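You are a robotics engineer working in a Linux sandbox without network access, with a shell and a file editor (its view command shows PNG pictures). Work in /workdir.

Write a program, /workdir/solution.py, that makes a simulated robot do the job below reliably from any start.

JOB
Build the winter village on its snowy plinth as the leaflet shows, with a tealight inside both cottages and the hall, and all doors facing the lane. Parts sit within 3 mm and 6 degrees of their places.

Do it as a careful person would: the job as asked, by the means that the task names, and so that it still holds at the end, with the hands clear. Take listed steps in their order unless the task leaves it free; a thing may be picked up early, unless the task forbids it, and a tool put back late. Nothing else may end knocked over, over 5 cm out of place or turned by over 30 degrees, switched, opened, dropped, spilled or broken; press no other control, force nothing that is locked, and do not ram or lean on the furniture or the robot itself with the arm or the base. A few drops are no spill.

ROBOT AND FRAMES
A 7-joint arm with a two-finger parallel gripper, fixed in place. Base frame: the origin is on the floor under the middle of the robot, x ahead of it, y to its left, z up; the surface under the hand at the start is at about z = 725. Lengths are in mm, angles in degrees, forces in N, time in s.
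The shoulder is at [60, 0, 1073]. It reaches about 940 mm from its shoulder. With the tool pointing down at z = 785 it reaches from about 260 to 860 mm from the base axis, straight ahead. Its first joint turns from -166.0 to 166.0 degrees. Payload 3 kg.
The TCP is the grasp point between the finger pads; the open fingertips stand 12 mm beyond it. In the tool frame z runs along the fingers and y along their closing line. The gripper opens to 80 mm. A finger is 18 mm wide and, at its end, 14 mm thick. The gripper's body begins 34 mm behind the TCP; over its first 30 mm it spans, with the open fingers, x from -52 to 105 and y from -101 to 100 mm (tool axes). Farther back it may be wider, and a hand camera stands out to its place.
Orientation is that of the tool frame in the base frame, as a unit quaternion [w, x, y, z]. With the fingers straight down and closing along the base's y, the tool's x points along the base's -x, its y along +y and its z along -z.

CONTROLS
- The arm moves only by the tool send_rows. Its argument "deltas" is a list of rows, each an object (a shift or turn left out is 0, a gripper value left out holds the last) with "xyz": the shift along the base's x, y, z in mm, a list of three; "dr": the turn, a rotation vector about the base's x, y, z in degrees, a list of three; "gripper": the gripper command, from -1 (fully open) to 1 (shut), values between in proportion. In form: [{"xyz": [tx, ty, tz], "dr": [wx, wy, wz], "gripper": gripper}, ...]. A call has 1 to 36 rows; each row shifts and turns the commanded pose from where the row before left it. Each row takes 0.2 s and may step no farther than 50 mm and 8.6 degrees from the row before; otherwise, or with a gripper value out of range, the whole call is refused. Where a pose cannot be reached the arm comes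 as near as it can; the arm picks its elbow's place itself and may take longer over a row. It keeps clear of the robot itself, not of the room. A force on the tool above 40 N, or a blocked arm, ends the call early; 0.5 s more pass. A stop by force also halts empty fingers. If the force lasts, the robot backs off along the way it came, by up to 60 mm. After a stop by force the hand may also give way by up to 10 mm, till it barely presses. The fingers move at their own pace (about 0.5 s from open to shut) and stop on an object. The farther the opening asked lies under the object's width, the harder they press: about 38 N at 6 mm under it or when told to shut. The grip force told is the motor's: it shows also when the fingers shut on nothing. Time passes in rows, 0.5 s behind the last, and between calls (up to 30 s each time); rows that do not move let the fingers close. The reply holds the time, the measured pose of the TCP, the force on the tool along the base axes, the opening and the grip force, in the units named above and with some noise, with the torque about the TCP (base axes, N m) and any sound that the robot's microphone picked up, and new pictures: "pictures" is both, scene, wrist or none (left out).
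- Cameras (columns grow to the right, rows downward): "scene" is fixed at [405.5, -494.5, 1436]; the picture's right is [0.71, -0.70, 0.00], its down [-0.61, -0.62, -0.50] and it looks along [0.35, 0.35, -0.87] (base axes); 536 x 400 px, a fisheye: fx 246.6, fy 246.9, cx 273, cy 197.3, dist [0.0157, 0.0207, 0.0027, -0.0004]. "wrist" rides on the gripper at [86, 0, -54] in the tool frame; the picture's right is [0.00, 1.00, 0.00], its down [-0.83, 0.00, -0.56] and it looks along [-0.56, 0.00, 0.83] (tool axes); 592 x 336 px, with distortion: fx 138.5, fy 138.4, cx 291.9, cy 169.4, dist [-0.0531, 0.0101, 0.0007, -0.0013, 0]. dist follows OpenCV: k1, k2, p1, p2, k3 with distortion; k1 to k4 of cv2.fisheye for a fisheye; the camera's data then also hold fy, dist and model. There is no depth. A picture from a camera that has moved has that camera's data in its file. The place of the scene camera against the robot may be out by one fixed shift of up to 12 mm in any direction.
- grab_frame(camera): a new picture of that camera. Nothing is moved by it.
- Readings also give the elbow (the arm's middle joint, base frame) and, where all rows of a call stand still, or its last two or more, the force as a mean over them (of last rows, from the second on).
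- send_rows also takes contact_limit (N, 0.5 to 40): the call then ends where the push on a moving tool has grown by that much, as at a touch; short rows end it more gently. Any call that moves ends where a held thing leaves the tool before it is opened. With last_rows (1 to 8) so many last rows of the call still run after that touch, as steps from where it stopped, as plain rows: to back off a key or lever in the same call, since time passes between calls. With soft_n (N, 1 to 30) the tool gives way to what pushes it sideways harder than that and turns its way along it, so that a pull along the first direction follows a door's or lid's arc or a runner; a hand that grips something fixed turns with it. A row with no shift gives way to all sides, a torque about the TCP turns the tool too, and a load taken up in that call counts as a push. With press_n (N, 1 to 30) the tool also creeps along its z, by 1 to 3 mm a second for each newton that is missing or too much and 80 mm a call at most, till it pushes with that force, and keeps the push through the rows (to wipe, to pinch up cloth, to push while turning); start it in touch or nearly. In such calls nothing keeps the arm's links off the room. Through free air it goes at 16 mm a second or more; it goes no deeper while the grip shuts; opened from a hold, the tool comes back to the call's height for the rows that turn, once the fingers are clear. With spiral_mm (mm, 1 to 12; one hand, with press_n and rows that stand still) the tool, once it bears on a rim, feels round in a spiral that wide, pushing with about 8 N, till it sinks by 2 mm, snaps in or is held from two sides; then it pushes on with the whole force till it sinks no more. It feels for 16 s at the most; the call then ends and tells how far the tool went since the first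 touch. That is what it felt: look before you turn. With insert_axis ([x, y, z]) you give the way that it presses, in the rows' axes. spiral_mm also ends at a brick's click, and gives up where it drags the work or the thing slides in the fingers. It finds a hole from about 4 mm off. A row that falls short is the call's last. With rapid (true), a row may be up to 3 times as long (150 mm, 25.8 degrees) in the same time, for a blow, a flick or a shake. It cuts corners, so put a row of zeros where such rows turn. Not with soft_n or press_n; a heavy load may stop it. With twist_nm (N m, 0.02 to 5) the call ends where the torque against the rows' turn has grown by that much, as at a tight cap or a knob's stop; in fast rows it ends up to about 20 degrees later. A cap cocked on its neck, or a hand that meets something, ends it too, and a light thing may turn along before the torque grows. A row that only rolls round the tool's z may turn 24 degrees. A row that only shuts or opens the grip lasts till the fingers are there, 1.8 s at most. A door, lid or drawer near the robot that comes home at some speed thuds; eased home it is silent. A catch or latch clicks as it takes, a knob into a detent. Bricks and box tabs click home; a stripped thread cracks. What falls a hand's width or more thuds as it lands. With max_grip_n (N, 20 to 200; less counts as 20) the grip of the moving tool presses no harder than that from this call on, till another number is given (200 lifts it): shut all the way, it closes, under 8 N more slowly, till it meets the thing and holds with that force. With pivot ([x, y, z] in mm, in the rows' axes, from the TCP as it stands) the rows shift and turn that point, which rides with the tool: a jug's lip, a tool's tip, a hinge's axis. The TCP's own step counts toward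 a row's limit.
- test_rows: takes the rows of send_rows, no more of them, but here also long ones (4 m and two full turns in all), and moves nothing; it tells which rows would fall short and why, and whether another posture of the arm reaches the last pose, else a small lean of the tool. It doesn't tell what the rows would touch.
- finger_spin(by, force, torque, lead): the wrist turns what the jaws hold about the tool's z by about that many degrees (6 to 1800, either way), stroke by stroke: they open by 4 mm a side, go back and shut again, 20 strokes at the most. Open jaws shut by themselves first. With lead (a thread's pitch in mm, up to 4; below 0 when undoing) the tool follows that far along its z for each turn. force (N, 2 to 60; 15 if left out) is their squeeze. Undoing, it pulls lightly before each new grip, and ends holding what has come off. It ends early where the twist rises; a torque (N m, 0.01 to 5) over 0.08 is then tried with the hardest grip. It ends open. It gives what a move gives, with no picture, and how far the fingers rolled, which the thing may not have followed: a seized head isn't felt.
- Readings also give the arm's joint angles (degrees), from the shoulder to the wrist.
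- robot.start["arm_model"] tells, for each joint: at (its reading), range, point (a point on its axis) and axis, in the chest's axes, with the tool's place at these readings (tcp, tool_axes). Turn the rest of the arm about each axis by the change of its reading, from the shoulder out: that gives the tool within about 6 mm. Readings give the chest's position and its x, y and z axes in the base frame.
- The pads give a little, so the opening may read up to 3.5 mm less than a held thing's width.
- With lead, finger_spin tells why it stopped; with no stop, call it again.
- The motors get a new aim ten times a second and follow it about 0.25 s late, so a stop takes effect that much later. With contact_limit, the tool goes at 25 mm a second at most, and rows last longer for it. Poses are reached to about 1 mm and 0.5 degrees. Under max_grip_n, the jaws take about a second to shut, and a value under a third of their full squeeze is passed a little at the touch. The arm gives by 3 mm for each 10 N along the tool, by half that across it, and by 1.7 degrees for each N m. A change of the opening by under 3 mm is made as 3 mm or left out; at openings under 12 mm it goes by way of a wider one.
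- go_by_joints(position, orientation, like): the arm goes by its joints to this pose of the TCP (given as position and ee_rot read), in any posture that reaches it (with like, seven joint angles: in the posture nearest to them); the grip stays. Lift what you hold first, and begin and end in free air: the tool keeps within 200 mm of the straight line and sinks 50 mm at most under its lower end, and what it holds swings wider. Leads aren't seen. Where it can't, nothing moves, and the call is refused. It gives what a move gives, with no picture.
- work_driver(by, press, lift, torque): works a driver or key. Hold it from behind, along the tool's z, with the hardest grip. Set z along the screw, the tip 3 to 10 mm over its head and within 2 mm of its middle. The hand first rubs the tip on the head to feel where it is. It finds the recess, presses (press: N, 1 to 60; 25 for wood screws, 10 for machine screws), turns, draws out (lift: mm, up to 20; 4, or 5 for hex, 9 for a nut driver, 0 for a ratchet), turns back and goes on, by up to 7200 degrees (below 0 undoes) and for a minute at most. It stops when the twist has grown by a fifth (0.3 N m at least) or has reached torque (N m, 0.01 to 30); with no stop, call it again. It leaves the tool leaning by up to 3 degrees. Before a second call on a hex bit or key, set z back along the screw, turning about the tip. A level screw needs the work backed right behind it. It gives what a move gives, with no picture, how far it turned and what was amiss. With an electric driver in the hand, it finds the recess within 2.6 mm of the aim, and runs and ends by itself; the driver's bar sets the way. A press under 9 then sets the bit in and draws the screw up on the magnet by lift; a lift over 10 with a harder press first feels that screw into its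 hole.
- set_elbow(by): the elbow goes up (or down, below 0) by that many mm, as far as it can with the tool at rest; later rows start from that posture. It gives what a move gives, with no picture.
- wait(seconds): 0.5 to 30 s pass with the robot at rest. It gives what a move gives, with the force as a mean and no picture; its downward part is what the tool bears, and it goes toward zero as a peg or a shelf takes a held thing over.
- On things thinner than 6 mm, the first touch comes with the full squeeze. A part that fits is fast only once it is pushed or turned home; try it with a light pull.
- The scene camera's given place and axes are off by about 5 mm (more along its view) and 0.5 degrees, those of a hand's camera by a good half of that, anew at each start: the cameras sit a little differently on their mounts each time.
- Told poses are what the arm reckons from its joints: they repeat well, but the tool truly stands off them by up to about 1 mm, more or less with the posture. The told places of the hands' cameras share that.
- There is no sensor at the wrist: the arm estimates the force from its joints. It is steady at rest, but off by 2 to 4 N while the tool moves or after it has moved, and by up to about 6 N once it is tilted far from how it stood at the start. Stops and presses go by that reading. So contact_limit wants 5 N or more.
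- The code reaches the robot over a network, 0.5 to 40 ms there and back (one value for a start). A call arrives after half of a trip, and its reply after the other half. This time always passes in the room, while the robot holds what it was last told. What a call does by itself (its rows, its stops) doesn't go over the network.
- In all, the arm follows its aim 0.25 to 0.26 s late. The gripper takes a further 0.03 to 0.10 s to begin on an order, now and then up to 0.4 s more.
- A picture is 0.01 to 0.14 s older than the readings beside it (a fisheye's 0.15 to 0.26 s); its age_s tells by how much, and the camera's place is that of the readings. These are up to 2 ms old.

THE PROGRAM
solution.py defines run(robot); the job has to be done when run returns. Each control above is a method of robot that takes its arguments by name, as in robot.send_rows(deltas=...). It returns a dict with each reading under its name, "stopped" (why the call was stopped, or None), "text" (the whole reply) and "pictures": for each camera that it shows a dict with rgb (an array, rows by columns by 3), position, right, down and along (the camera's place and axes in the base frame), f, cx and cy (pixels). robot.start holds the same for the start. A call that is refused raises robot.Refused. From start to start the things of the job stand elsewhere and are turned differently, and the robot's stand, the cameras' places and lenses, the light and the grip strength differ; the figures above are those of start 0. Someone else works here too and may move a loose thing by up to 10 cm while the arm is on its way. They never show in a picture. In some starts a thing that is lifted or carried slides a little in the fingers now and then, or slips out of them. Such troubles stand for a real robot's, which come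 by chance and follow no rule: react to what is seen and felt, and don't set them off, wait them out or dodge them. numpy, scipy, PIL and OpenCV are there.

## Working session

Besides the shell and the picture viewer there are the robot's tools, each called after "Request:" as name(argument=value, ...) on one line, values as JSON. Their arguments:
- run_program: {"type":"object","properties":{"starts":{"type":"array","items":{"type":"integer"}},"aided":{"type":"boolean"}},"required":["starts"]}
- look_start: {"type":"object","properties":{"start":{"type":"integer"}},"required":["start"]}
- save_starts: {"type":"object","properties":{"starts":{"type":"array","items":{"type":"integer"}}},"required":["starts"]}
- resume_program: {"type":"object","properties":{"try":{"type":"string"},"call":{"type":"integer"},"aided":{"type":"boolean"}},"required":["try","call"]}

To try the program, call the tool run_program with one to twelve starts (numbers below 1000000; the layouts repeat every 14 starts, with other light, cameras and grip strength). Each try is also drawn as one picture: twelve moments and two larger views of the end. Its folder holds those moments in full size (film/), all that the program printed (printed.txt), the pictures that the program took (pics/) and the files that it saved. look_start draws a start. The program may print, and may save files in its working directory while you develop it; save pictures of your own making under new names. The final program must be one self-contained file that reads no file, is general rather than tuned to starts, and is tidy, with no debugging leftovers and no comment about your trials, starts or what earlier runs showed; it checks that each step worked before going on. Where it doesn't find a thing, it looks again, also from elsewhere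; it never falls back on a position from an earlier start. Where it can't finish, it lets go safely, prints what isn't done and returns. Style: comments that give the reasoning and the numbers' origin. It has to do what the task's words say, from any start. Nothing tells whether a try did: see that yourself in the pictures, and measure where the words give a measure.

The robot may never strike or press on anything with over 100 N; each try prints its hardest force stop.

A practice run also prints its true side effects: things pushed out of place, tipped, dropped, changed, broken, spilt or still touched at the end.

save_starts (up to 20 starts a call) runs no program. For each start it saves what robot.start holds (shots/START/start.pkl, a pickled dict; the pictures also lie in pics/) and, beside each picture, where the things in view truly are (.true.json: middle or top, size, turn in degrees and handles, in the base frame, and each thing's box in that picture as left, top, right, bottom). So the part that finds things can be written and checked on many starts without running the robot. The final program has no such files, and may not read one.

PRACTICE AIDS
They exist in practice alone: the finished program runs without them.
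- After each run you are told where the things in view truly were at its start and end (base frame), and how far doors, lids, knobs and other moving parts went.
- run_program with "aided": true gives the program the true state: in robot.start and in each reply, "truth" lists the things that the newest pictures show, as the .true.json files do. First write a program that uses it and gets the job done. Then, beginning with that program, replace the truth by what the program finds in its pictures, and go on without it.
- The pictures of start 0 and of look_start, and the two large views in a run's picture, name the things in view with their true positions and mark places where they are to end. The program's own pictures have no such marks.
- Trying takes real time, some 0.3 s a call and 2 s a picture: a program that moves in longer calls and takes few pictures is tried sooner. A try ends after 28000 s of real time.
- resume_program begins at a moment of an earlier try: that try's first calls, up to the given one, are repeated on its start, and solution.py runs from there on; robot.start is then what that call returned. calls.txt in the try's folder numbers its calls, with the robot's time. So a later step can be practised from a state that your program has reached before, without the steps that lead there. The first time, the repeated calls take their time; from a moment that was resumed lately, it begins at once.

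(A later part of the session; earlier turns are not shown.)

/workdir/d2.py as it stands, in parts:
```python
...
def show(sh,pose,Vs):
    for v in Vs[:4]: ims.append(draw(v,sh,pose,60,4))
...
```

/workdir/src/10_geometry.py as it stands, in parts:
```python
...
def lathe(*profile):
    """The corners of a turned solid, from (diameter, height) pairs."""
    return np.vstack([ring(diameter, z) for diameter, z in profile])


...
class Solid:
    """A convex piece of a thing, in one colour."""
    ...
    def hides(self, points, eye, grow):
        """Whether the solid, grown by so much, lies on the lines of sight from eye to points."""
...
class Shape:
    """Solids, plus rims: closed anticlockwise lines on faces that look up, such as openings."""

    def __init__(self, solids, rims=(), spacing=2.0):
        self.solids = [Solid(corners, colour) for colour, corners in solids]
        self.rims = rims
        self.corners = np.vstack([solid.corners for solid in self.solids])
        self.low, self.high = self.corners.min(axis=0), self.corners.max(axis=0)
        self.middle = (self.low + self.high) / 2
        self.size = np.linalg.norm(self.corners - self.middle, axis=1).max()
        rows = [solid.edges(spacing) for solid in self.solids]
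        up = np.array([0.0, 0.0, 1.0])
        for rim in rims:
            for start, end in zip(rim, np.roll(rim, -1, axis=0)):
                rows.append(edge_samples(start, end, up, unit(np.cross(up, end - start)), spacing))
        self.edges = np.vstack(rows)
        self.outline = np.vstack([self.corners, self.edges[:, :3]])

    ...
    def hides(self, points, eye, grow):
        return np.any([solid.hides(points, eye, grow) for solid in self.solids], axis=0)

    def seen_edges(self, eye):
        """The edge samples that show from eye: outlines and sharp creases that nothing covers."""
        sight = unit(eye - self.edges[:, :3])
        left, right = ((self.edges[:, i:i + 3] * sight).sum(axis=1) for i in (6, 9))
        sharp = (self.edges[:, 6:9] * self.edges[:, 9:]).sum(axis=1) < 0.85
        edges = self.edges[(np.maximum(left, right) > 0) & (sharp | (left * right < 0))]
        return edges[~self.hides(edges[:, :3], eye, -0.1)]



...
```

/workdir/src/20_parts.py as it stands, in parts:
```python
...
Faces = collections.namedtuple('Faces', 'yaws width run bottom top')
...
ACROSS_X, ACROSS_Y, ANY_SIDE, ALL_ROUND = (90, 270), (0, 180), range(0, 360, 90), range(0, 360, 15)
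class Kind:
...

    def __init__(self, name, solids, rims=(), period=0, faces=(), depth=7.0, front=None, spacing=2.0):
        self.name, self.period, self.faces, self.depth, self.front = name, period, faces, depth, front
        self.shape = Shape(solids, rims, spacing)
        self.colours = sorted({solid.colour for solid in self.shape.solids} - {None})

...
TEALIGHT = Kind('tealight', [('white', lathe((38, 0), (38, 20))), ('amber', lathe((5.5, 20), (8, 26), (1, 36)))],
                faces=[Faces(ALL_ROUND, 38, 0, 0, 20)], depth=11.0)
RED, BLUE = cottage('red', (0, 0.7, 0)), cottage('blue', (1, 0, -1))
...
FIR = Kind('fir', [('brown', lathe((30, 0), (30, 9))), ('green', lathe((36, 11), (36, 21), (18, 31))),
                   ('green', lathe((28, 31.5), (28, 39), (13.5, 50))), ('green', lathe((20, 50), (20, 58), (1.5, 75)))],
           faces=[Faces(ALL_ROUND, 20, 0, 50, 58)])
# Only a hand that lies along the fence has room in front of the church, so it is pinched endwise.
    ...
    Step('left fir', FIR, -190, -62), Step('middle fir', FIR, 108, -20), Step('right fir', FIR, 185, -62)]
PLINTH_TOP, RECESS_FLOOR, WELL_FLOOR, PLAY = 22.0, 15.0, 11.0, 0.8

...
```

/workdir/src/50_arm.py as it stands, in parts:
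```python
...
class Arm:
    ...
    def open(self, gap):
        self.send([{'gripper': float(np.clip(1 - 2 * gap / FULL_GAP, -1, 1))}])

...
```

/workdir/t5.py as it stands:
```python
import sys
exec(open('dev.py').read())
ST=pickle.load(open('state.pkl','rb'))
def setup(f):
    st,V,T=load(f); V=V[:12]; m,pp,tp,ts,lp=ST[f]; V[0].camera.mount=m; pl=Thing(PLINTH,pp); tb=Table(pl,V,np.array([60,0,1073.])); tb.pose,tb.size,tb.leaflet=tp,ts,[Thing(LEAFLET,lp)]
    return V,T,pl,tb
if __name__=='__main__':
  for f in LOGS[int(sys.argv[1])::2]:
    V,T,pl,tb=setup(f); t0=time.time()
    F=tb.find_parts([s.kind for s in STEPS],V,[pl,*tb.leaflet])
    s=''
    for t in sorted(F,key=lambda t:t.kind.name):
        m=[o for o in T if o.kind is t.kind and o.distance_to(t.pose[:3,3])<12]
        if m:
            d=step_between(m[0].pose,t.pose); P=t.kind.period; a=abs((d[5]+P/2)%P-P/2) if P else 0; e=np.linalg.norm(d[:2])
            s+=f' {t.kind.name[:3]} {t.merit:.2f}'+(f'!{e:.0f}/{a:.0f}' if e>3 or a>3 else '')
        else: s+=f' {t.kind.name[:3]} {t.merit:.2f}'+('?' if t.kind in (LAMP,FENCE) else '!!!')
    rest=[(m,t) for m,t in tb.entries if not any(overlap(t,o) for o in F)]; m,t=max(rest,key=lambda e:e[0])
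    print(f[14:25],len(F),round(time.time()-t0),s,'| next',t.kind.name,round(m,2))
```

```bash
cd /workdir; cat src/70*.py; cat dev.py
```

```text
# ------------------------------------------------------------------------------------- the job

TRIES = 5
TOUCH = 6.0             # N; the force reading wanders by up to 4 while the tool moves
LEAST_EDGES = 0.4       # of a part's edges, 0.6 to 0.9 are found where it stands
SEATED = 2.0            # a part that stops higher than this over its seat stands on the rim
DOOR_SHOWS = 0.45       # about halfway between a plain wall's sign and a front's
OVERHEAD = 325.0        # the TCP's height over the table from which it clears the leaflet


class Builder:
    """Keeps track of where everything is and takes the leaflet's steps one by one."""

    def __init__(self, robot):
        self.arm = Arm(robot)
        self.table = self.plinth = self.planner = None
        self.loose, self.built = [], {}
        self.held = self.hold = None        # the part in the hand, and its pose in the tool's frame
        self.sightings = {}                 # for each loose part, the views taken since it last moved

    @property
    def things(self):
        return [self.plinth, *self.table.leaflet, *self.built.values(), *self.loose]

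    @property
    def level(self):
        return self.plinth.pose[2, 3]

    @property
    def floor(self):
        """Loose parts may be moved, so ways lead over the tallest of them wherever it stands."""
        return self.level + max(step.kind.shape.high[2] for step in STEPS[len(self.built):] or STEPS) + HEADROOM

    # Looking

    def sweep(self):
        """Pictures of all that the arm reaches: one pass near the robot, one farther out."""
        arm, views = self.arm, []
        arm.move(raised(arm.pose, TABLE + OVERHEAD - arm.pose[2, 3]))
        stops = [(azimuth, 450, -80) for azimuth in range(85, -66, -30)]
        stops += [(azimuth, 600, 90) for azimuth in range(-45, 96, 28)]
        for azimuth, radius, twist in stops:
            place = carry(frame(arm.kinematics.shoulder, azimuth), [radius, 0, 0])
            if arm.swing(tool_frame([*place[:2], TABLE + OVERHEAD], azimuth + twist)):
                views.append(arm.look())
        return views

    def survey(self):
        views = self.sweep()
        self.plinth = Thing(PLINTH, find_plinth(views, TABLE))
        if fit(self.plinth, views, [8, 8, 1, 0.01, 0.01, 3], reaches=(5, 4, 3, 2, 1.3, 1.3), calibrate=True) < 0.5:
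            raise Setback('the plinth is not to be seen')
        self.table = Table(self.plinth, views, self.arm.kinematics.shoulder)
        self.table.measure(views)
        if self.table.find_leaflet(views) < 0.2:
            raise Setback('the leaflet is not to be seen')
        self.planner = Planner(self.table, self.arm.kinematics)
        # Only close views from several sides and leans tell the camera's place from the plinth's.
        for side, twist, lean in ((-1, 170, 0), (-1, 90, -25), (0, 0, -35), (1, -80, -25), (1, -80, 15)):
            spot = carry(frame(self.plinth.pose[:3, 3], yaw_of(self.table.pose)), [110 * side, 0, 160])
            views += self.look_from([tool_frame(spot, self.arm.kinematics.azimuth(spot) + twist, lean)])
        fit(self.plinth, views, [2, 2, 2, 0.01, 0.01, 1], reaches=(3, 2, 1.3, 1.3, 1.3), calibrate=True)
        self.table.pose[2, 3] = self.level
        self.planner = Planner(self.table, self.arm.kinematics)
        self.take_stock([step.kind for step in STEPS], views)

    def take_stock(self, kinds, views, around=None):
        """Seeks loose parts in views; returns the kinds that are still missing."""
        kinds = list(kinds)
        for part in self.table.find_parts(kinds, views, self.things, around):
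            kinds.remove(part.kind)
            self.loose.append(part)
            self.sightings[part] = list(views)
        return kinds

    def look_from(self, poses):
        """A list with the view from the first of poses that the hand gets to; empty if there is none."""
        for pose in poses:
            if self.planner.room(pose, self.arm.gap, self.things) > 0.9 and self.travel(pose):
                return [self.arm.look()]
        return []

    def seek(self, kinds, around, views):
        """Finds parts that have left their place: in views, then from above it, then all over the table."""
        kinds = self.take_stock(kinds, views, around)
        for twist in (-60, 60, 180) if kinds else ():
            yaw = self.arm.kinematics.azimuth(around) + twist
            views = views + self.look_from(
                tool_frame([*(around + pull * unit(self.arm.kinematics.shoulder - around))[:2], self.level + 200], yaw)
                for pull in (0, 80, 160, 240))
        kinds = kinds and self.take_stock(kinds, views, around)
        if kinds:
            self.take_stock(kinds, views + self.sweep())

    def check_loose(self, view):
        """Tells whether the loose parts near a view are where they were; if not, finds them anew."""
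        gone = []
        for part in self.loose:
            self.sightings[part].append(view)
            others = [thing for thing in self.things if thing is not part]
            if part.distance_to(view.tool[:3, 3]) < 220 and in_sight(view, part, others) > 0.6:
                trial = Thing(part.kind, part.pose)
                if fit(trial, [view], upright(part.kind, 3, 4), others, reaches=(4, 3, 2, 1.3)) < LEAST_EDGES:
                    gone.append(part)
                elif trial.distance_to(part.middle) > 3:
                    part.pose = trial.pose
        self.loose = [part for part in self.loose if part not in gone]
        for part in gone:
            self.seek([part.kind], part.middle, [view])
        return not gone

    def find_door(self, part):
        """Turns the part's pose so that its door looks along its -y, looking at walls as needed."""
        turns = set(range(0, 360, part.kind.period))
        for _ in range(len(turns) + 1):
            signs = door_signs(part, self.sightings[part], self.things)
            doors = [turn for turn in signs if signs[turn] > DOOR_SHOWS]
            unseen = sorted(turns - set(signs))
            if len(doors) == 1:
                break
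            views = self.look_from(
                frame(part.pose[:3, 3], yaw_of(part.pose) + turn + aside)
                @ tool_frame([0, part.shape.low[1] - back, part.shape.high[2] + 50], 90, lean)
                for aside in (0, 35, -35) for back, lean in ((50, 0), (0, 0), (-40, 25)) for turn in doors or unseen)
            if not views:
                # Where only one wall cannot be looked at, the door has to be there.
                doors = doors or unseen
                break
            if not self.check_loose(views[0]):
                return False
        if len(doors) != 1:
            raise Setback('its door is not to be seen')
        part.pose = part.pose @ frame(yaw=doors[0])
        return True

    def register(self, view, others):
        """The correction that takes the built things to where a view has them, as the arm stands now."""
        seen = Thing(PLINTH, self.plinth.pose)
        others = [thing for thing in others if thing is not self.plinth]
        if fit(seen, [view], [2, 2, 0.8, 0.1, 0.1, 0.4], others, reaches=(4, 2.5, 1.5, 1.3)) < 0.4:
            raise Setback('the plinth is not where it was')
        return seen.pose @ invert(self.plinth.pose)

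    # Moving

    def travel(self, goal):
        """Takes the hand and what it holds to goal; tells whether there is a way."""
        pieces = hand_at(frame(), self.arm.gap) + ([Thing(self.held.kind, self.hold)] if self.held else [])
        legs = self.planner.route(self.arm.pose, goal, pieces, [self.plinth, *self.built.values()], self.floor)
        if legs:
            self.arm.follow(legs, goal)
        return bool(legs)

    def hover(self, tool, part):
        """The pose straight over tool in which the hand stands clear above a part and all loose ones."""
        lowest = min(piece.corners[:, 2].min() for piece in hand_at(tool, FULL_GAP))
        return raised(tool, max(part.corners[:, 2].max() + HEADROOM, self.floor) - lowest)

    def choose(self, step, failed):
        """The loose part that is easiest to take for a step, with the plan for it."""
        for _ in range(TRIES):
            parts = [part for part in self.loose if part.kind is step.kind]
            if not parts:
                if self.take_stock([step.kind], self.sweep()):
                    raise Setback('it is not to be seen')
            elif not step.kind.front or self.find_door(parts[0]):
                plans = [(self.planner.plan(part, self.seat(step), self.things, failed), part) for part in parts]
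                plans = [entry for entry in plans if entry[0]]
                if not plans:
                    raise Setback('the hand has no room or reach to take it')
                return max(plans, key=lambda entry: entry[0].merit)
        raise Setback('it does not stay in one place')

    def pick(self, part, plan):
        """Takes a part. Tells False, with the hand over it, if a close look finds things moved."""
        arm, planned = self.arm, part.pose
        if not self.travel(self.hover(part.pose @ plan.grip, part)):
            raise Setback('there is no way to it')
        arm.open(opening(plan.width))
        above = arm.look()
        if not self.check_loose(above):
            return False
        fit(part, [above], upright(part.kind, 3, 3), self.things)
        tool, others = part.pose @ plan.grip, [thing for thing in self.things if thing is not part]
        if part.distance_to(carry(planned, part.shape.middle)) > 10 or self.planner.room(tool, arm.gap, others) <= 0:
            return False
        # Fast through what the look has shown to be free, then by feel.
        arm.move(self.hover(tool, part), raised(tool, part.corners[:, 2].max() + 15 - tool[2, 3] + 12))
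        arm.move(raised(tool, arm.pose[2, 3] - tool[2, 3]), tool, contact_limit=TOUCH)
        beside = arm.look()
        # The two heights together tell the part's distance from its offset.
        if fit(part, [above, beside], [2, 2, 0.7, 0.01, 0.01, 2 if part.kind.period else 0.01], others) < 0.3:
            raise Setback('it is not between the fingers')
        arm.settle(part.pose @ plan.grip)
        arm.shut()
        if not -5 < arm.gap - plan.width < 2:
            raise Setback(f'the fingers stop at {arm.gap:.0f} mm, not at {plan.width}')
        # The pads have centred the part between them and turned it to lie along them.
        self.loose.remove(part)
        self.held, self.hold = part, invert(plan.grip)
        self.hold[[0, 2], 3] = (invert(arm.pose) @ part.pose)[[0, 2], 3]
        return True

    def seat(self, step):
        if step.on:
            support = self.built[step.on]
            return raised(support.pose, support.shape.high[2] - step.kind.depth)
        return self.plinth.pose @ frame([step.x, step.y, PLINTH_TOP - step.kind.depth])

    def check_hold(self, view):
        """Follows the part if it has slid in the fingers."""
        self.held.pose = view.tool @ self.hold

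    def place(self, step, plan):
        arm, part, seat = self.arm, self.held, self.seat(step)
        # Walls have to come down over their tealight's flame.
        inside = [thing.corners[:, 2].max() - seat[2, 3] for thing in self.built.values()
                  if thing.kind is TEALIGHT and thing.distance_to(seat[:3, 3]) < 5]
        if not self.travel(raised(seat @ plan.turn @ invert(self.hold), max([part.kind.depth, *inside]) + 10)):
            raise Setback('there is no way to its seat')
        for height in (part.kind.depth + 3, None):
            view = arm.look()
            self.check_hold(view)
            tool = self.register(view, self.things + [part]) @ seat @ plan.turn @ invert(self.hold)
            arm.settle(raised(tool, arm.pose[2, 3] - tool[2, 3]), within=0.25)
            if height:
                arm.move(raised(tool, height), contact_limit=TOUCH)
        arm.send(arm.rows_along([raised(tool, -1.5)], pace=2.5), contact_limit=TOUCH)
        if arm.pose[2, 3] - tool[2, 3] > SEATED:
            arm.send([{}] * 3, press_n=10, spiral_mm=3, insert_axis=[0, 0, -1])
        if arm.pose[2, 3] - tool[2, 3] > SEATED:
            raise Setback('it does not go into its seat')
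        arm.open(opening(plan.width))
        self.held = None
        part.pose = seat @ plan.turn
        arm.move(self.hover(arm.pose, part))
        view = arm.look()
        shift = self.register(view, self.things + [part])
        part.pose = shift @ part.pose
        fit(part, [view], upright(part.kind, 1, 1), self.things)
        part.pose = invert(shift) @ part.pose
        self.built[step.name] = part

    def take(self, step):
        for _ in range(TRIES):
            plan, part = self.choose(step, [])
            if self.pick(part, plan):
                return self.place(step, plan)
        raise Setback('it does not stay in one place')

    def build(self):
        self.survey()
        for step in STEPS:
            self.take(step)


def run(robot):
    Builder(robot).build()
import pickle,glob,time,mk
exec(mk.source())
np.set_printoptions(suppress=True,precision=2,linewidth=200)
NAMES={'snowy plinth':PLINTH,'battery tealight':TEALIGHT,'red cottage':RED,'blue cottage':BLUE,'short snowy roof':SHORT_ROOF,'long snowy roof':LONG_ROOF,'cream church hall':HALL,'cream church tower':TOWER,'brown belfry':BELFRY,'teal spire':SPIRE,'green wooden fir':FIR,'black lamp post':LAMP,'brown picket fence':FENCE,'winter village leaflet':LEAFLET}
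LOGS=sorted(glob.glob('/workdir/runs/01[23]_*/log.pkl'))
def truths(replies):
    T=[]
    for r in replies:
        for t in r.get('truth',[]):
            if t['name'] in NAMES:
                th=Thing(NAMES[t['name']],frame([*t['centre'][:2],t['foot_top_z'][0]+.3],t['yaw']))
                if not any(o.kind is th.kind and o.distance_to(th.pose[:3,3])<5 for o in T): T.append(th)
    return T
def load(f):
    st,L=pickle.load(open(f,'rb')); cam=Camera(st)
    return st,[View(cam,r) for r in L],truths([st]+L)
def overlay(v,things,k=2,others=None,crop=None):
    im=cv2.resize((v.rgb[...,::-1]**.8*255).clip(0,255).astype(np.uint8),None,fx=k,fy=k,interpolation=cv2.INTER_CUBIC)
    for t in things:
        P=carry(t.pose,edges_in(v,t,things if others is None else others)[:,:3])
        for p in v.project(P): cv2.circle(im,tuple((((p+.5)*k-.5)*16).astype(int)),10,(255,0,255),-1,cv2.LINE_AA,4)
    if crop is not None:
        c=np.clip(v.project(crop[0]).astype(int),crop[1],[592-crop[1],336-crop[1]]); im=im[(c[1]-crop[1])*k:(c[1]+crop[1])*k,(c[0]-crop[1])*k:(c[0]+crop[1])*k]
    return im[::-1,::-1].copy()
def tile(ims,n,name='a'):
    ims=list(ims)
    while len(ims)%n: ims.append(ims[0]*0)
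    cv2.imwrite(f'/workdir/v/{name}.png',np.vstack([np.hstack(ims[i:i+n]) for i in range(0,len(ims),n)]))
```

```bash
cd /workdir; ls runs; ls runs/017*; ls runs/017*/ | head -30; du -sh runs; df -h . | tail -1; cat t12.py; cat t17.py
```

```text
002_start1
003_start4
004_start4
005_start18
006_start4
007_start4
008_start4
009_start9
010_start0
010_start1
011_start0
011_start1
011_start2
011_start3
011_start4
011_start5
011_start6
012_start14
012_start15
012_start16
012_start17
012_start18
012_start19
012_start20
012_start21
012_start22
012_start23
012_start24
012_start25
013_start26
013_start27
014_start0
015_start0
016_start1
017_start1
017_start4
017_start5
runs/017_start1:
calls.txt
film
film.png
log.pkl
pics
printed.txt
solution.py

runs/017_start4:
calls.txt
film
film.png
log.pkl
pics
printed.txt
solution.py

runs/017_start5:
calls.txt
film
film.png
log.pkl
pics
printed.txt
solution.py
runs/017_start1/:
calls.txt
film
film.png
log.pkl
pics
printed.txt
solution.py

runs/017_start4/:
calls.txt
film
film.png
log.pkl
pics
printed.txt
solution.py

runs/017_start5/:
calls.txt
film
film.png
log.pkl
pics
printed.txt
solution.py
730M	runs
/dev/vda        252G  2.2G   80G   3% /
import sys
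exec(open('t5.py').read().split("if __name__")[0])
KINDS={s.kind.name:s.kind for s in STEPS}
def lean(p): return round(np.degrees(np.arcsin((frame(yaw=-yaw_of(p))@p)[0,2])))
for f in LOGS[int(sys.argv[1])::2]:
    V,T,pl,tb=setup(f); st,_=pickle.load(open(f,'rb')); K=Kinematics(st); P=Planner(tb,K)
    b=Builder.__new__(Builder); b.plinth,b.table,b.planner,b.built=pl,tb,P,{}
    b.loose=[Thing(KINDS[n],p) for n,p in pickle.load(open(f'v/parts{f[23:25]}.pkl','rb'))]
    at=tool_frame([500,0,1000],0); s=''; t0=time.time(); tr=0
    for step in STEPS:
        plans=[(P.plan(p,b.seat(step),b.things),p) for p in b.loose if p.kind is step.kind]
        ok=[e for e in plans if e[0]]
        if not ok:
            part=plans[0][1]; s+=f' {step.kind.name[:3]}:NONE(r{part.distance_to(K.shoulder):.0f})'; b.loose.remove(part); part.pose=b.seat(step); b.built[step.name]=part; continue
        plan,part=max(ok,key=lambda e:e[0].merit)
        t1=time.time()
        h=b.hover(part.pose@plan.grip,part); fl=lambda:725+max([p.shape.high[2] for p in b.loose],default=0)+20
        r1=P.route(at,h,hand_at(frame(),60),[pl,*b.built.values()],fl())
        b.loose.remove(part); g=raised(b.seat(step)@plan.turn@plan.grip,42 if step.kind in(RED,BLUE,HALL) else 17)
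        r2=P.route(part.pose@plan.grip,g,hand_at(frame(),plan.width)+[Thing(part.kind,invert(plan.grip))],[pl,*b.built.values()],fl())
        tr+=time.time()-t1
        part.pose=b.seat(step)@plan.turn; b.built[step.name]=part; at=b.hover(part.pose@plan.grip,part)
        lack=grips(step.kind)[0].merit-plan.merit
        s+=f' {step.kind.name[:3]}'+(f':{lack:.1f}' if lack>.15 else '')+(f'/L{lean(plan.grip)}' if lean(plan.grip) else '')+('/W' if plan.width==76 else '')+('' if r1 else '/R1!')+(f'' if r2 else '/R2!')+(f'/z{r2[0][0][2,3]-725-plan.grip[2,3]:.0f}' if r2 and r2[0][0][2,3]-725-plan.grip[2,3]>150 else '')
    print(f[14:25],round(time.time()-t0),round(tr),s,flush=True)
exec(open('dev.py').read())
st,L=pickle.load(open(f'runs/017_start1/log.pkl','rb'))
last=0
for i,(n,k,r) in list(enumerate(L))[125:158]: print(i+1,n[:4],list(k),round(r['t']-L[i-1][2]['t'],1),r['position'],round(yaw_of(told_pose(r)),2),r['wrist_force'])
```

View /workdir/start0/pics/000_scene.png

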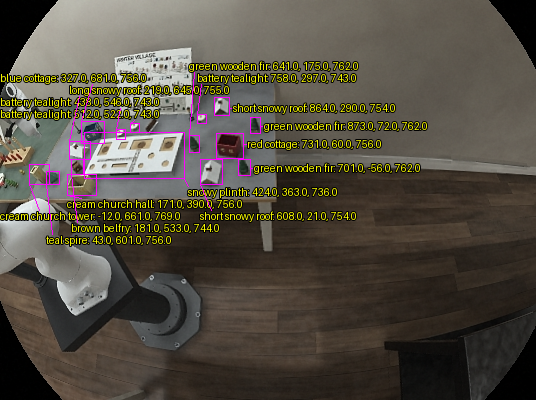

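View /workdir/runs/017_start1/film.png

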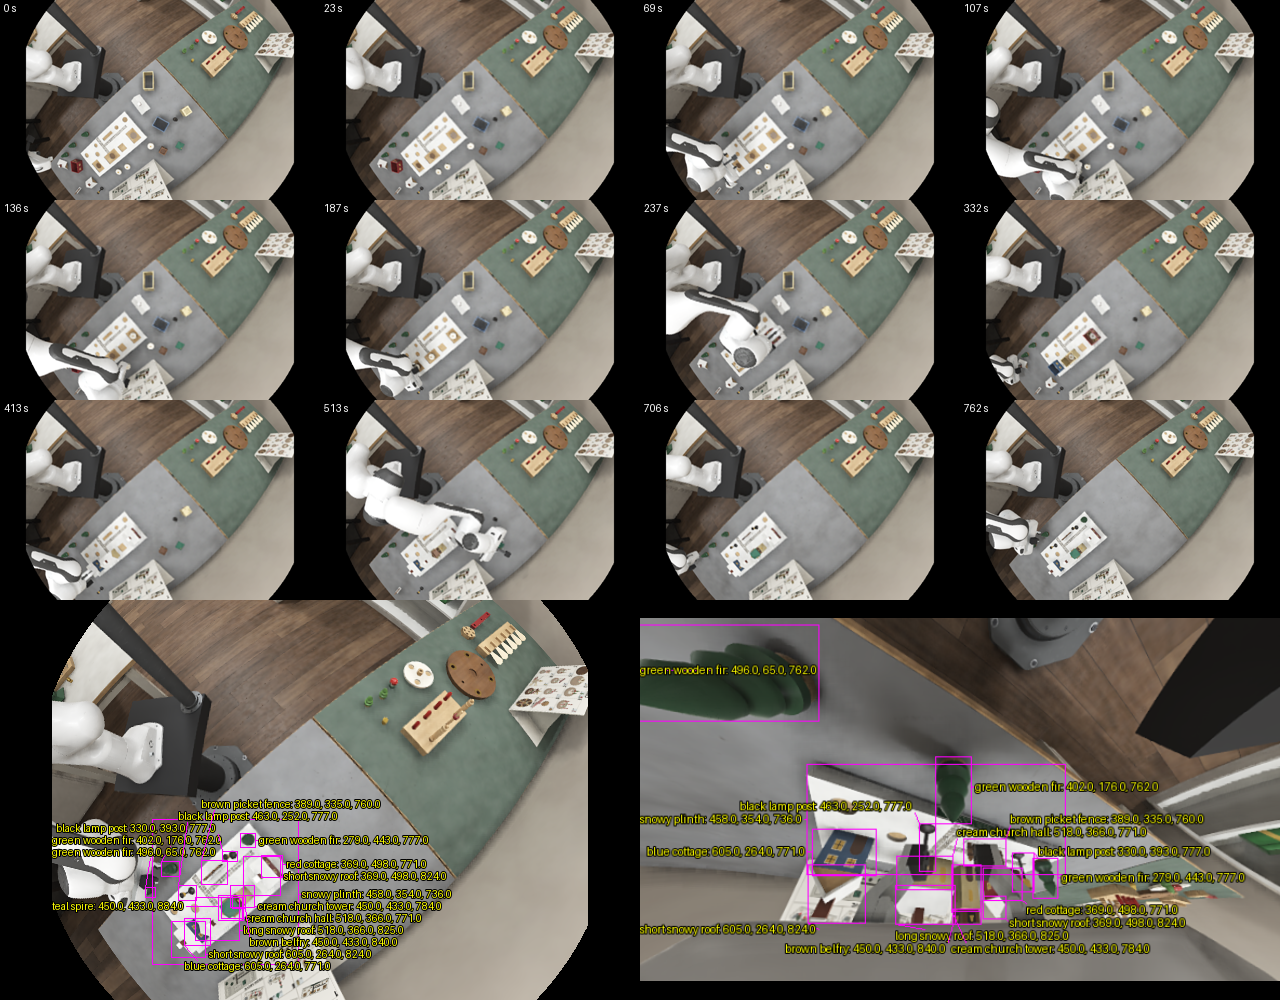

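```bash
cd /workdir; python t17.py; grep -E "pick|placed" runs/017_start1/printed.txt | head -40
```

```text
126 send [] 5.9 [593.3, 88.2, 853.9] 1.37 [0.2, -0.8, 0.0]
127 go_b ['position', 'like', 'orientation'] 1.6 [593.2, 87.9, 852.9] 1.38 [-0.1, -0.3, -1.6]
128 send [] 1.8 [639.4, 95.4, 844.6] 1.38 [0.6, -2.0, 0.1]
129 send [] 0.9 [639.3, 95.4, 844.6] 1.38 [0.5, -2.0, 0.1]
130 send ['pictures'] 0.7 [639.3, 95.4, 844.6] 1.38 [0.5, -2.0, 0.1]
131 send [] 1.1 [640.5, 95.5, 813.8] 1.38 [0.7, -0.7, 0.8]
132 send ['contact_limit'] 2.2 [639.4, 94.7, 777.2] 1.38 [-1.0, 0.3, 0.1]
133 send ['pictures'] 0.8 [639.8, 94.7, 777.5] 1.38 [-0.7, -0.2, 0.7]
134 send [] 0.7 [640.5, 94.8, 776.2] 1.38 [-1.2, 0.3, 0.5]
135 send [] 0.8 [640.5, 95.5, 776.4] 1.38 [-1.5, 0.0, 0.3]
136 send [] 0.7 [639.2, 95.8, 776.5] 1.38 [-0.9, 0.3, -0.1]
137 send [] 0.7 [640.6, 95.0, 776.6] 1.49 [-1.0, -0.2, -0.9]
138 send [] 1.5 [640.7, 94.8, 776.6] 1.38 [-0.7, 0.1, -0.8]
139 send [] 4.3 [345.0, 458.7, 892.8] 45.18 [-0.4, -1.2, -0.2]
140 go_b ['position', 'like', 'orientation'] 1.4 [344.3, 459.1, 892.9] 45.18 [-1.8, -1.6, -0.6]
141 send [] 1.9 [370.1, 499.4, 833.4] 45.18 [0.0, -0.3, -0.2]
142 send ['pictures'] 0.7 [369.7, 499.0, 833.5] 45.18 [0.2, -0.3, -0.2]
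143 send [] 0.8 [369.7, 499.0, 833.6] 45.18 [0.2, -0.3, -0.2]
144 send [] 0.7 [369.7, 499.0, 833.5] 45.18 [0.2, -0.3, -0.3]
145 send [] 0.8 [368.5, 498.9, 833.5] 45.18 [0.1, -0.6, -0.4]
146 send [] 0.7 [369.8, 499.6, 833.7] 45.18 [-0.1, -0.5, -1.1]
147 send ['contact_limit'] 1.8 [369.5, 499.5, 801.7] 45.18 [0.3, 0.0, 0.5]
148 send ['pictures'] 0.8 [369.6, 499.4, 801.8] 45.18 [0.2, 0.0, 0.4]
149 send [] 0.7 [369.5, 498.6, 801.7] 45.18 [0.0, -0.6, 0.4]
150 send [] 0.8 [369.3, 499.7, 801.7] 45.18 [0.2, -0.5, 0.2]
151 send [] 0.7 [369.4, 499.7, 801.9] 45.18 [0.1, -0.5, 0.2]
152 send [] 0.7 [369.4, 498.9, 801.7] 45.18 [0.1, -0.1, 0.0]
153 send ['contact_limit'] 1.6 [369.5, 498.5, 791.8] 45.18 [-0.7, -1.1, 4.0]
154 send [] 0.9 [369.6, 498.4, 790.6] 45.18 [-0.6, -0.3, 0.7]
155 send [] 0.9 [368.8, 498.2, 844.5] 45.18 [0.5, -1.0, -0.5]
156 send ['pictures'] 0.8 [369.0, 498.4, 844.5] 45.18 [0.6, -0.8, -0.5]
157 send [] 5.9 [50.6, 540.1, 853.2] -174.27 [1.0, -0.6, 1.8]
158 go_b ['position', 'like', 'orientation'] 1.7 [50.3, 539.5, 853.5] -174.84 [-0.9, -0.3, 0.3]
 pick tealight call 55 True merit 0.28 lean 0 h 25 gap 36.4 of 38
 placed red cottage's tealight call 72 t 129.6 off [-0.6  0.4  0. ] err [-0.3  0.3] z 0.8 yaw 0.0
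 pick tealight call 84 True merit 0.30 lean 0 h 25 gap 36.4 of 38
 placed hall's tealight call 96 t 162.5 off [ 0.8  0.5 -0. ] err [0.3 0.2] z 0.9 yaw 0.0
 pick tealight call 108 True merit 0.31 lean 0 h 25 gap 36.2 of 38
 placed blue cottage's tealight call 125 t 196.5 off [ 0.5 -0.  -0. ] err [1.  0.2] z 0.9 yaw 0.0
 pick red cottage call 138 True merit 0.94 lean 0 h 52 gap 57.6 of 58
 placed red cottage call 156 t 236.9 off [-0.3 -1.1 -0. ] err [-0.  -0.2] z -0.2 yaw -0.1
 pick hall call 169 True merit 0.97 lean 0 h 52 gap 57.6 of 58
 placed hall call 187 t 277.4 off [ 0.3  0.4 -0. ] err [-0.2  0.2] z -0.1 yaw 0.4
 pick blue cottage call 199 True merit 0.94 lean 0 h 52 gap 57.6 of 58
 placed blue cottage call 217 t 315.9 off [-0.2  0.  -0. ] err [0.3 0.2] z -0.1 yaw 0.3
 pick short roof call 227 True merit 0.88 lean 0 h 49 gap 15.6 of 16
 placed red cottage's roof call 241 t 348.8 off [0.  0.6 0. ] err [-0.   0.5] z -0.2 yaw 0.0
 pick long roof call 254 True merit 0.89 lean 0 h 51 gap 15.6 of 16
 placed hall's roof call 271 t 383.3 off [ 0.3  0.7 -0. ] err [0.1 0.9] z -0.1 yaw 0.2
 pick short roof call 283 True merit 0.88 lean 0 h 49 gap 15.6 of 16
 placed blue cottage's roof call 301 t 418.8 off [-0.1 -0.3  0. ] err [ 0.2 -0.1] z -0.1 yaw 0.4
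 pick tower call 314 True merit 0.75 lean 0 h 78 gap 41.6 of 42
 placed tower call 327 t 455.2 off [ 0.1  0.1 -0. ] err [-0.5  0.5] z -0.1 yaw -0.4
 pick belfry call 340 True merit 0.90 lean 0 h 29 gap 37.6 of 38
 placed belfry call 358 t 497.7 off [-0.2 -0.4  0. ] err [-0.7  1.1] z -0.1 yaw 0.5
 pick spire call 371 True merit -0.08 lean -35 h 24 gap 40.2 of 41
 placed spire call 390 t 543.3 off [ 0.5  0.6 -0. ] err [-0.2  0.8] z -0.1 yaw -0.1
 pick fence call 402 True merit 0.17 lean 12 h 23 gap 75.4 of 75
 placed fence call 419 t 582.1 off [-0.6  0.1  0. ] no truth
 pick lamp call 431 True merit 0.40 lean 0 h 67 gap 14.2 of 17
 placed left lamp call 448 t 618.4 off [-0.7 -0.4  0. ] no truth
 pick lamp call 483 True merit 0.42 lean 0 h 67 gap 14.6 of 17
 placed right lamp call 501 t 700.8 off [-0.6 -0.5  0. ] no truth
 pick fir call 514 True merit 0.31 lean 0 h 62 gap 19.6 of 20
 placed left fir call 532 t 737.6 off [ 0.  -0.8  0. ] err [0.7 0.4] z -0.2 yaw 0.0
 pick fir call 536 False merit 0.20 lean 12 h 62 gap 31.6 of 20
 pick fir call 539 False merit 0.20 lean 12 h 62 gap 31.6 of 20
 pick fir call 542 False merit 0.20 lean 12 h 62 gap 31.6 of 20
 pick fir call 545 False merit 0.20 lean 12 h 62 gap 31.6 of 20
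 pick fir call 548 False merit 0.20 lean 12 h 62 gap 31.6 of 20
```

```bash
cd /workdir; sed -n 140,156p runs/017_start1/calls.txt | cut -c1-330; cat t16.py; cat t5.py | head -30
```

```text
140 221.6 s go_by_joints
141 223.5 s send_rows
142 224.2 s send_rows
143 225.0 s send_rows
144 225.7 s send_rows
145 226.5 s send_rows
146 227.2 s send_rows
147 229.0 s send_rows
148 229.8 s send_rows
149 230.5 s send_rows
150 231.3 s send_rows
151 232.0 s send_rows
152 232.7 s send_rows
153 234.3 s send_rows
154 235.2 s send_rows
155 236.1 s send_rows
156 236.9 s send_rows
exec(open('dev.py').read())
ims=[]
for run,mount,calls in (('017_start1',[0.5,2.6,-0.1,-0.3,-0.2,0],None),('017_start4',[2.7,-4.9,-3.3,0.1,0,0.2],None)):
    st,L=pickle.load(open(f'runs/{run}/log.pkl','rb'))
    cam=Camera(st); cam.mount=nudge(cam.told_mount,np.array(mount))
    T=truths([st]+[r for _,_,r in L[:50]])
    idx=[i for i,(_,_,r) in enumerate(L) if r['pictures']]
    for i in ([i for i in idx if 505<i<537] if run[-1]=='1' else [i for i in idx if 130<i<137]):
        v=View(cam,L[i][2]); TT=truths([L[i][2]])
        t=min([t for t in TT if t.kind is FIR],key=lambda t:np.linalg.norm(t.middle-v.tool[:3,3]))
        sh=fit(t,[v],upright(FIR,2,2)); print(run,i,round(sh,2),t.middle,v.tool[:3,3])
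        ims+=[overlay(v,[],4,crop=(t.middle,40)),overlay(v,[t],4,crop=(t.middle,40))]
tile(ims[:16],4)
st,L=pickle.load(open(f'runs/017_start5/log.pkl','rb'))
for n,k,r in L[-3:]: print(n,k,r['t'],r['position'],r['finger_gap'])
print([t for t in L[-1][2].get('truth',[]) if 'teal' in t['name']][:2])
import sys
exec(open('dev.py').read())
ST=pickle.load(open('state.pkl','rb'))
def setup(f):
    st,V,T=load(f); V=V[:12]; m,pp,tp,ts,lp=ST[f]; V[0].camera.mount=m; pl=Thing(PLINTH,pp); tb=Table(pl,V,np.array([60,0,1073.])); tb.pose,tb.size,tb.leaflet=tp,ts,[Thing(LEAFLET,lp)]
    return V,T,pl,tb
if __name__=='__main__':
  for f in LOGS[int(sys.argv[1])::2]:
    V,T,pl,tb=setup(f); t0=time.time()
    F=tb.find_parts([s.kind for s in STEPS],V,[pl,*tb.leaflet])
    s=''
    for t in sorted(F,key=lambda t:t.kind.name):
        m=[o for o in T if o.kind is t.kind and o.distance_to(t.pose[:3,3])<12]
        if m:
            d=step_between(m[0].pose,t.pose); P=t.kind.period; a=abs((d[5]+P/2)%P-P/2) if P else 0; e=np.linalg.norm(d[:2])
            s+=f' {t.kind.name[:3]} {t.merit:.2f}'+(f'!{e:.0f}/{a:.0f}' if e>3 or a>3 else '')
        else: s+=f' {t.kind.name[:3]} {t.merit:.2f}'+('?' if t.kind in (LAMP,FENCE) else '!!!')
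    rest=[(m,t) for m,t in tb.entries if not any(overlap(t,o) for o in F)]; m,t=max(rest,key=lambda e:e[0])
    print(f[14:25],len(F),round(time.time()-t0),s,'| next',t.kind.name,round(m,2))
```

```bash
cd /workdir; python - <<'E'
import re
def sub(f,a,b):
    s=open(f).read(); assert s.count(a)==1,(f,a,s.count(a)); open(f,'w').write(s.replace(a,b))
sub('src/10_geometry.py','''    def __init__(self, solids, rims=(), spacing=2.0):
        self.solids = [Solid(corners, colour) for colour, corners in solids]
        self.rims = rims
''','''    def __init__(self, solids, rims=(), spacing=2.0, dark=False):
        self.solids = [Solid(corners, colour) for colour, corners in solids]
        self.rims, self.dark = rims, dark
''')
sub('src/10_geometry.py','''        return edges[~self.hides(edges[:, :3], eye, -0.1)]

''','''        edges = edges[~self.hides(edges[:, :3], eye, -0.1)]
        if self.dark:
            # On a dark thing, an edge with more of the thing behind it does not show.
            edges = edges[~self.hides(edges[:, :3], 2 * edges[:, :3] - eye, -0.1)]
        return edges
''')
sub('src/20_parts.py','''faces=(), depth=7.0, front=None, spacing=2.0):''','''faces=(), depth=7.0, front=None, **looks):''')
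sub('src/20_parts.py','''Shape(solids, rims, spacing)''','''Shape(solids, rims, **looks)''')
sub('src/20_parts.py','''lathe((20, 50), (20, 58), (1.5, 75)))],
           faces=[Faces(ALL_ROUND, 20, 0, 50, 58)])''','''lathe((20, 50), (20, 58), (0, 76)))],
           faces=[Faces(ALL_ROUND, 20, 0, 50, 58)], dark=True)''')
sub('src/20_parts.py','depth=11.0','depth=12.0')
sub('src/20_parts.py','22.0, 15.0, 11.0, 0.8','22.0, 15.0, 10.0, 0.8')
E
python t16.py | head -14
```

```text
017_start1 508 0.54 [586.81 -11.14 763.3 ] [585.4 -11.9 786.4]
017_start1 517 0.73 [280.23 443.88 794.3 ] [279.4 444.4 819. ]
017_start1 523 0.7 [280.58 444.21 787.3 ] [279.7 444.8 812.1]
017_start1 531 0.77 [280.06 443.23 778.3 ] [279.5 444.2 847.3]
017_start1 535 0.63 [402.56 176.88 763.3 ] [403.1 175.4 833.3]
017_start4 132 0.66 [ 431.79 -379.69  763.3 ] [ 453.7 -443.6  837.4]
017_start4 135 0.64 [ 430.77 -380.48  763.3 ] [ 528.7 -397.6  845.6]
send_rows {} 109.5 [657.4, 383.3, 749.4] 36.5
send_rows {} 114.4 [400.7, 419.5, 862.8] 36.5
send_rows {} 116.0 [414.7, 435.9, 819.9] 0.0
[{'name': 'battery tealight', 'centre': [415.0, 435.0, 755.0], 'size': [38.0, 38.0, 36.0], 'yaw': 40.0, 'tilt': 8, 'foot_top_z': [734.0, 777.0]}, {'name': 'battery tealight', 'centre': [781.0, 256.0, 743.0], 'size': [38.0, 38.0, 36.0], 'yaw': -50.0, 'tilt': 0, 'foot_top_z': [725.0, 761.0]}]
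```

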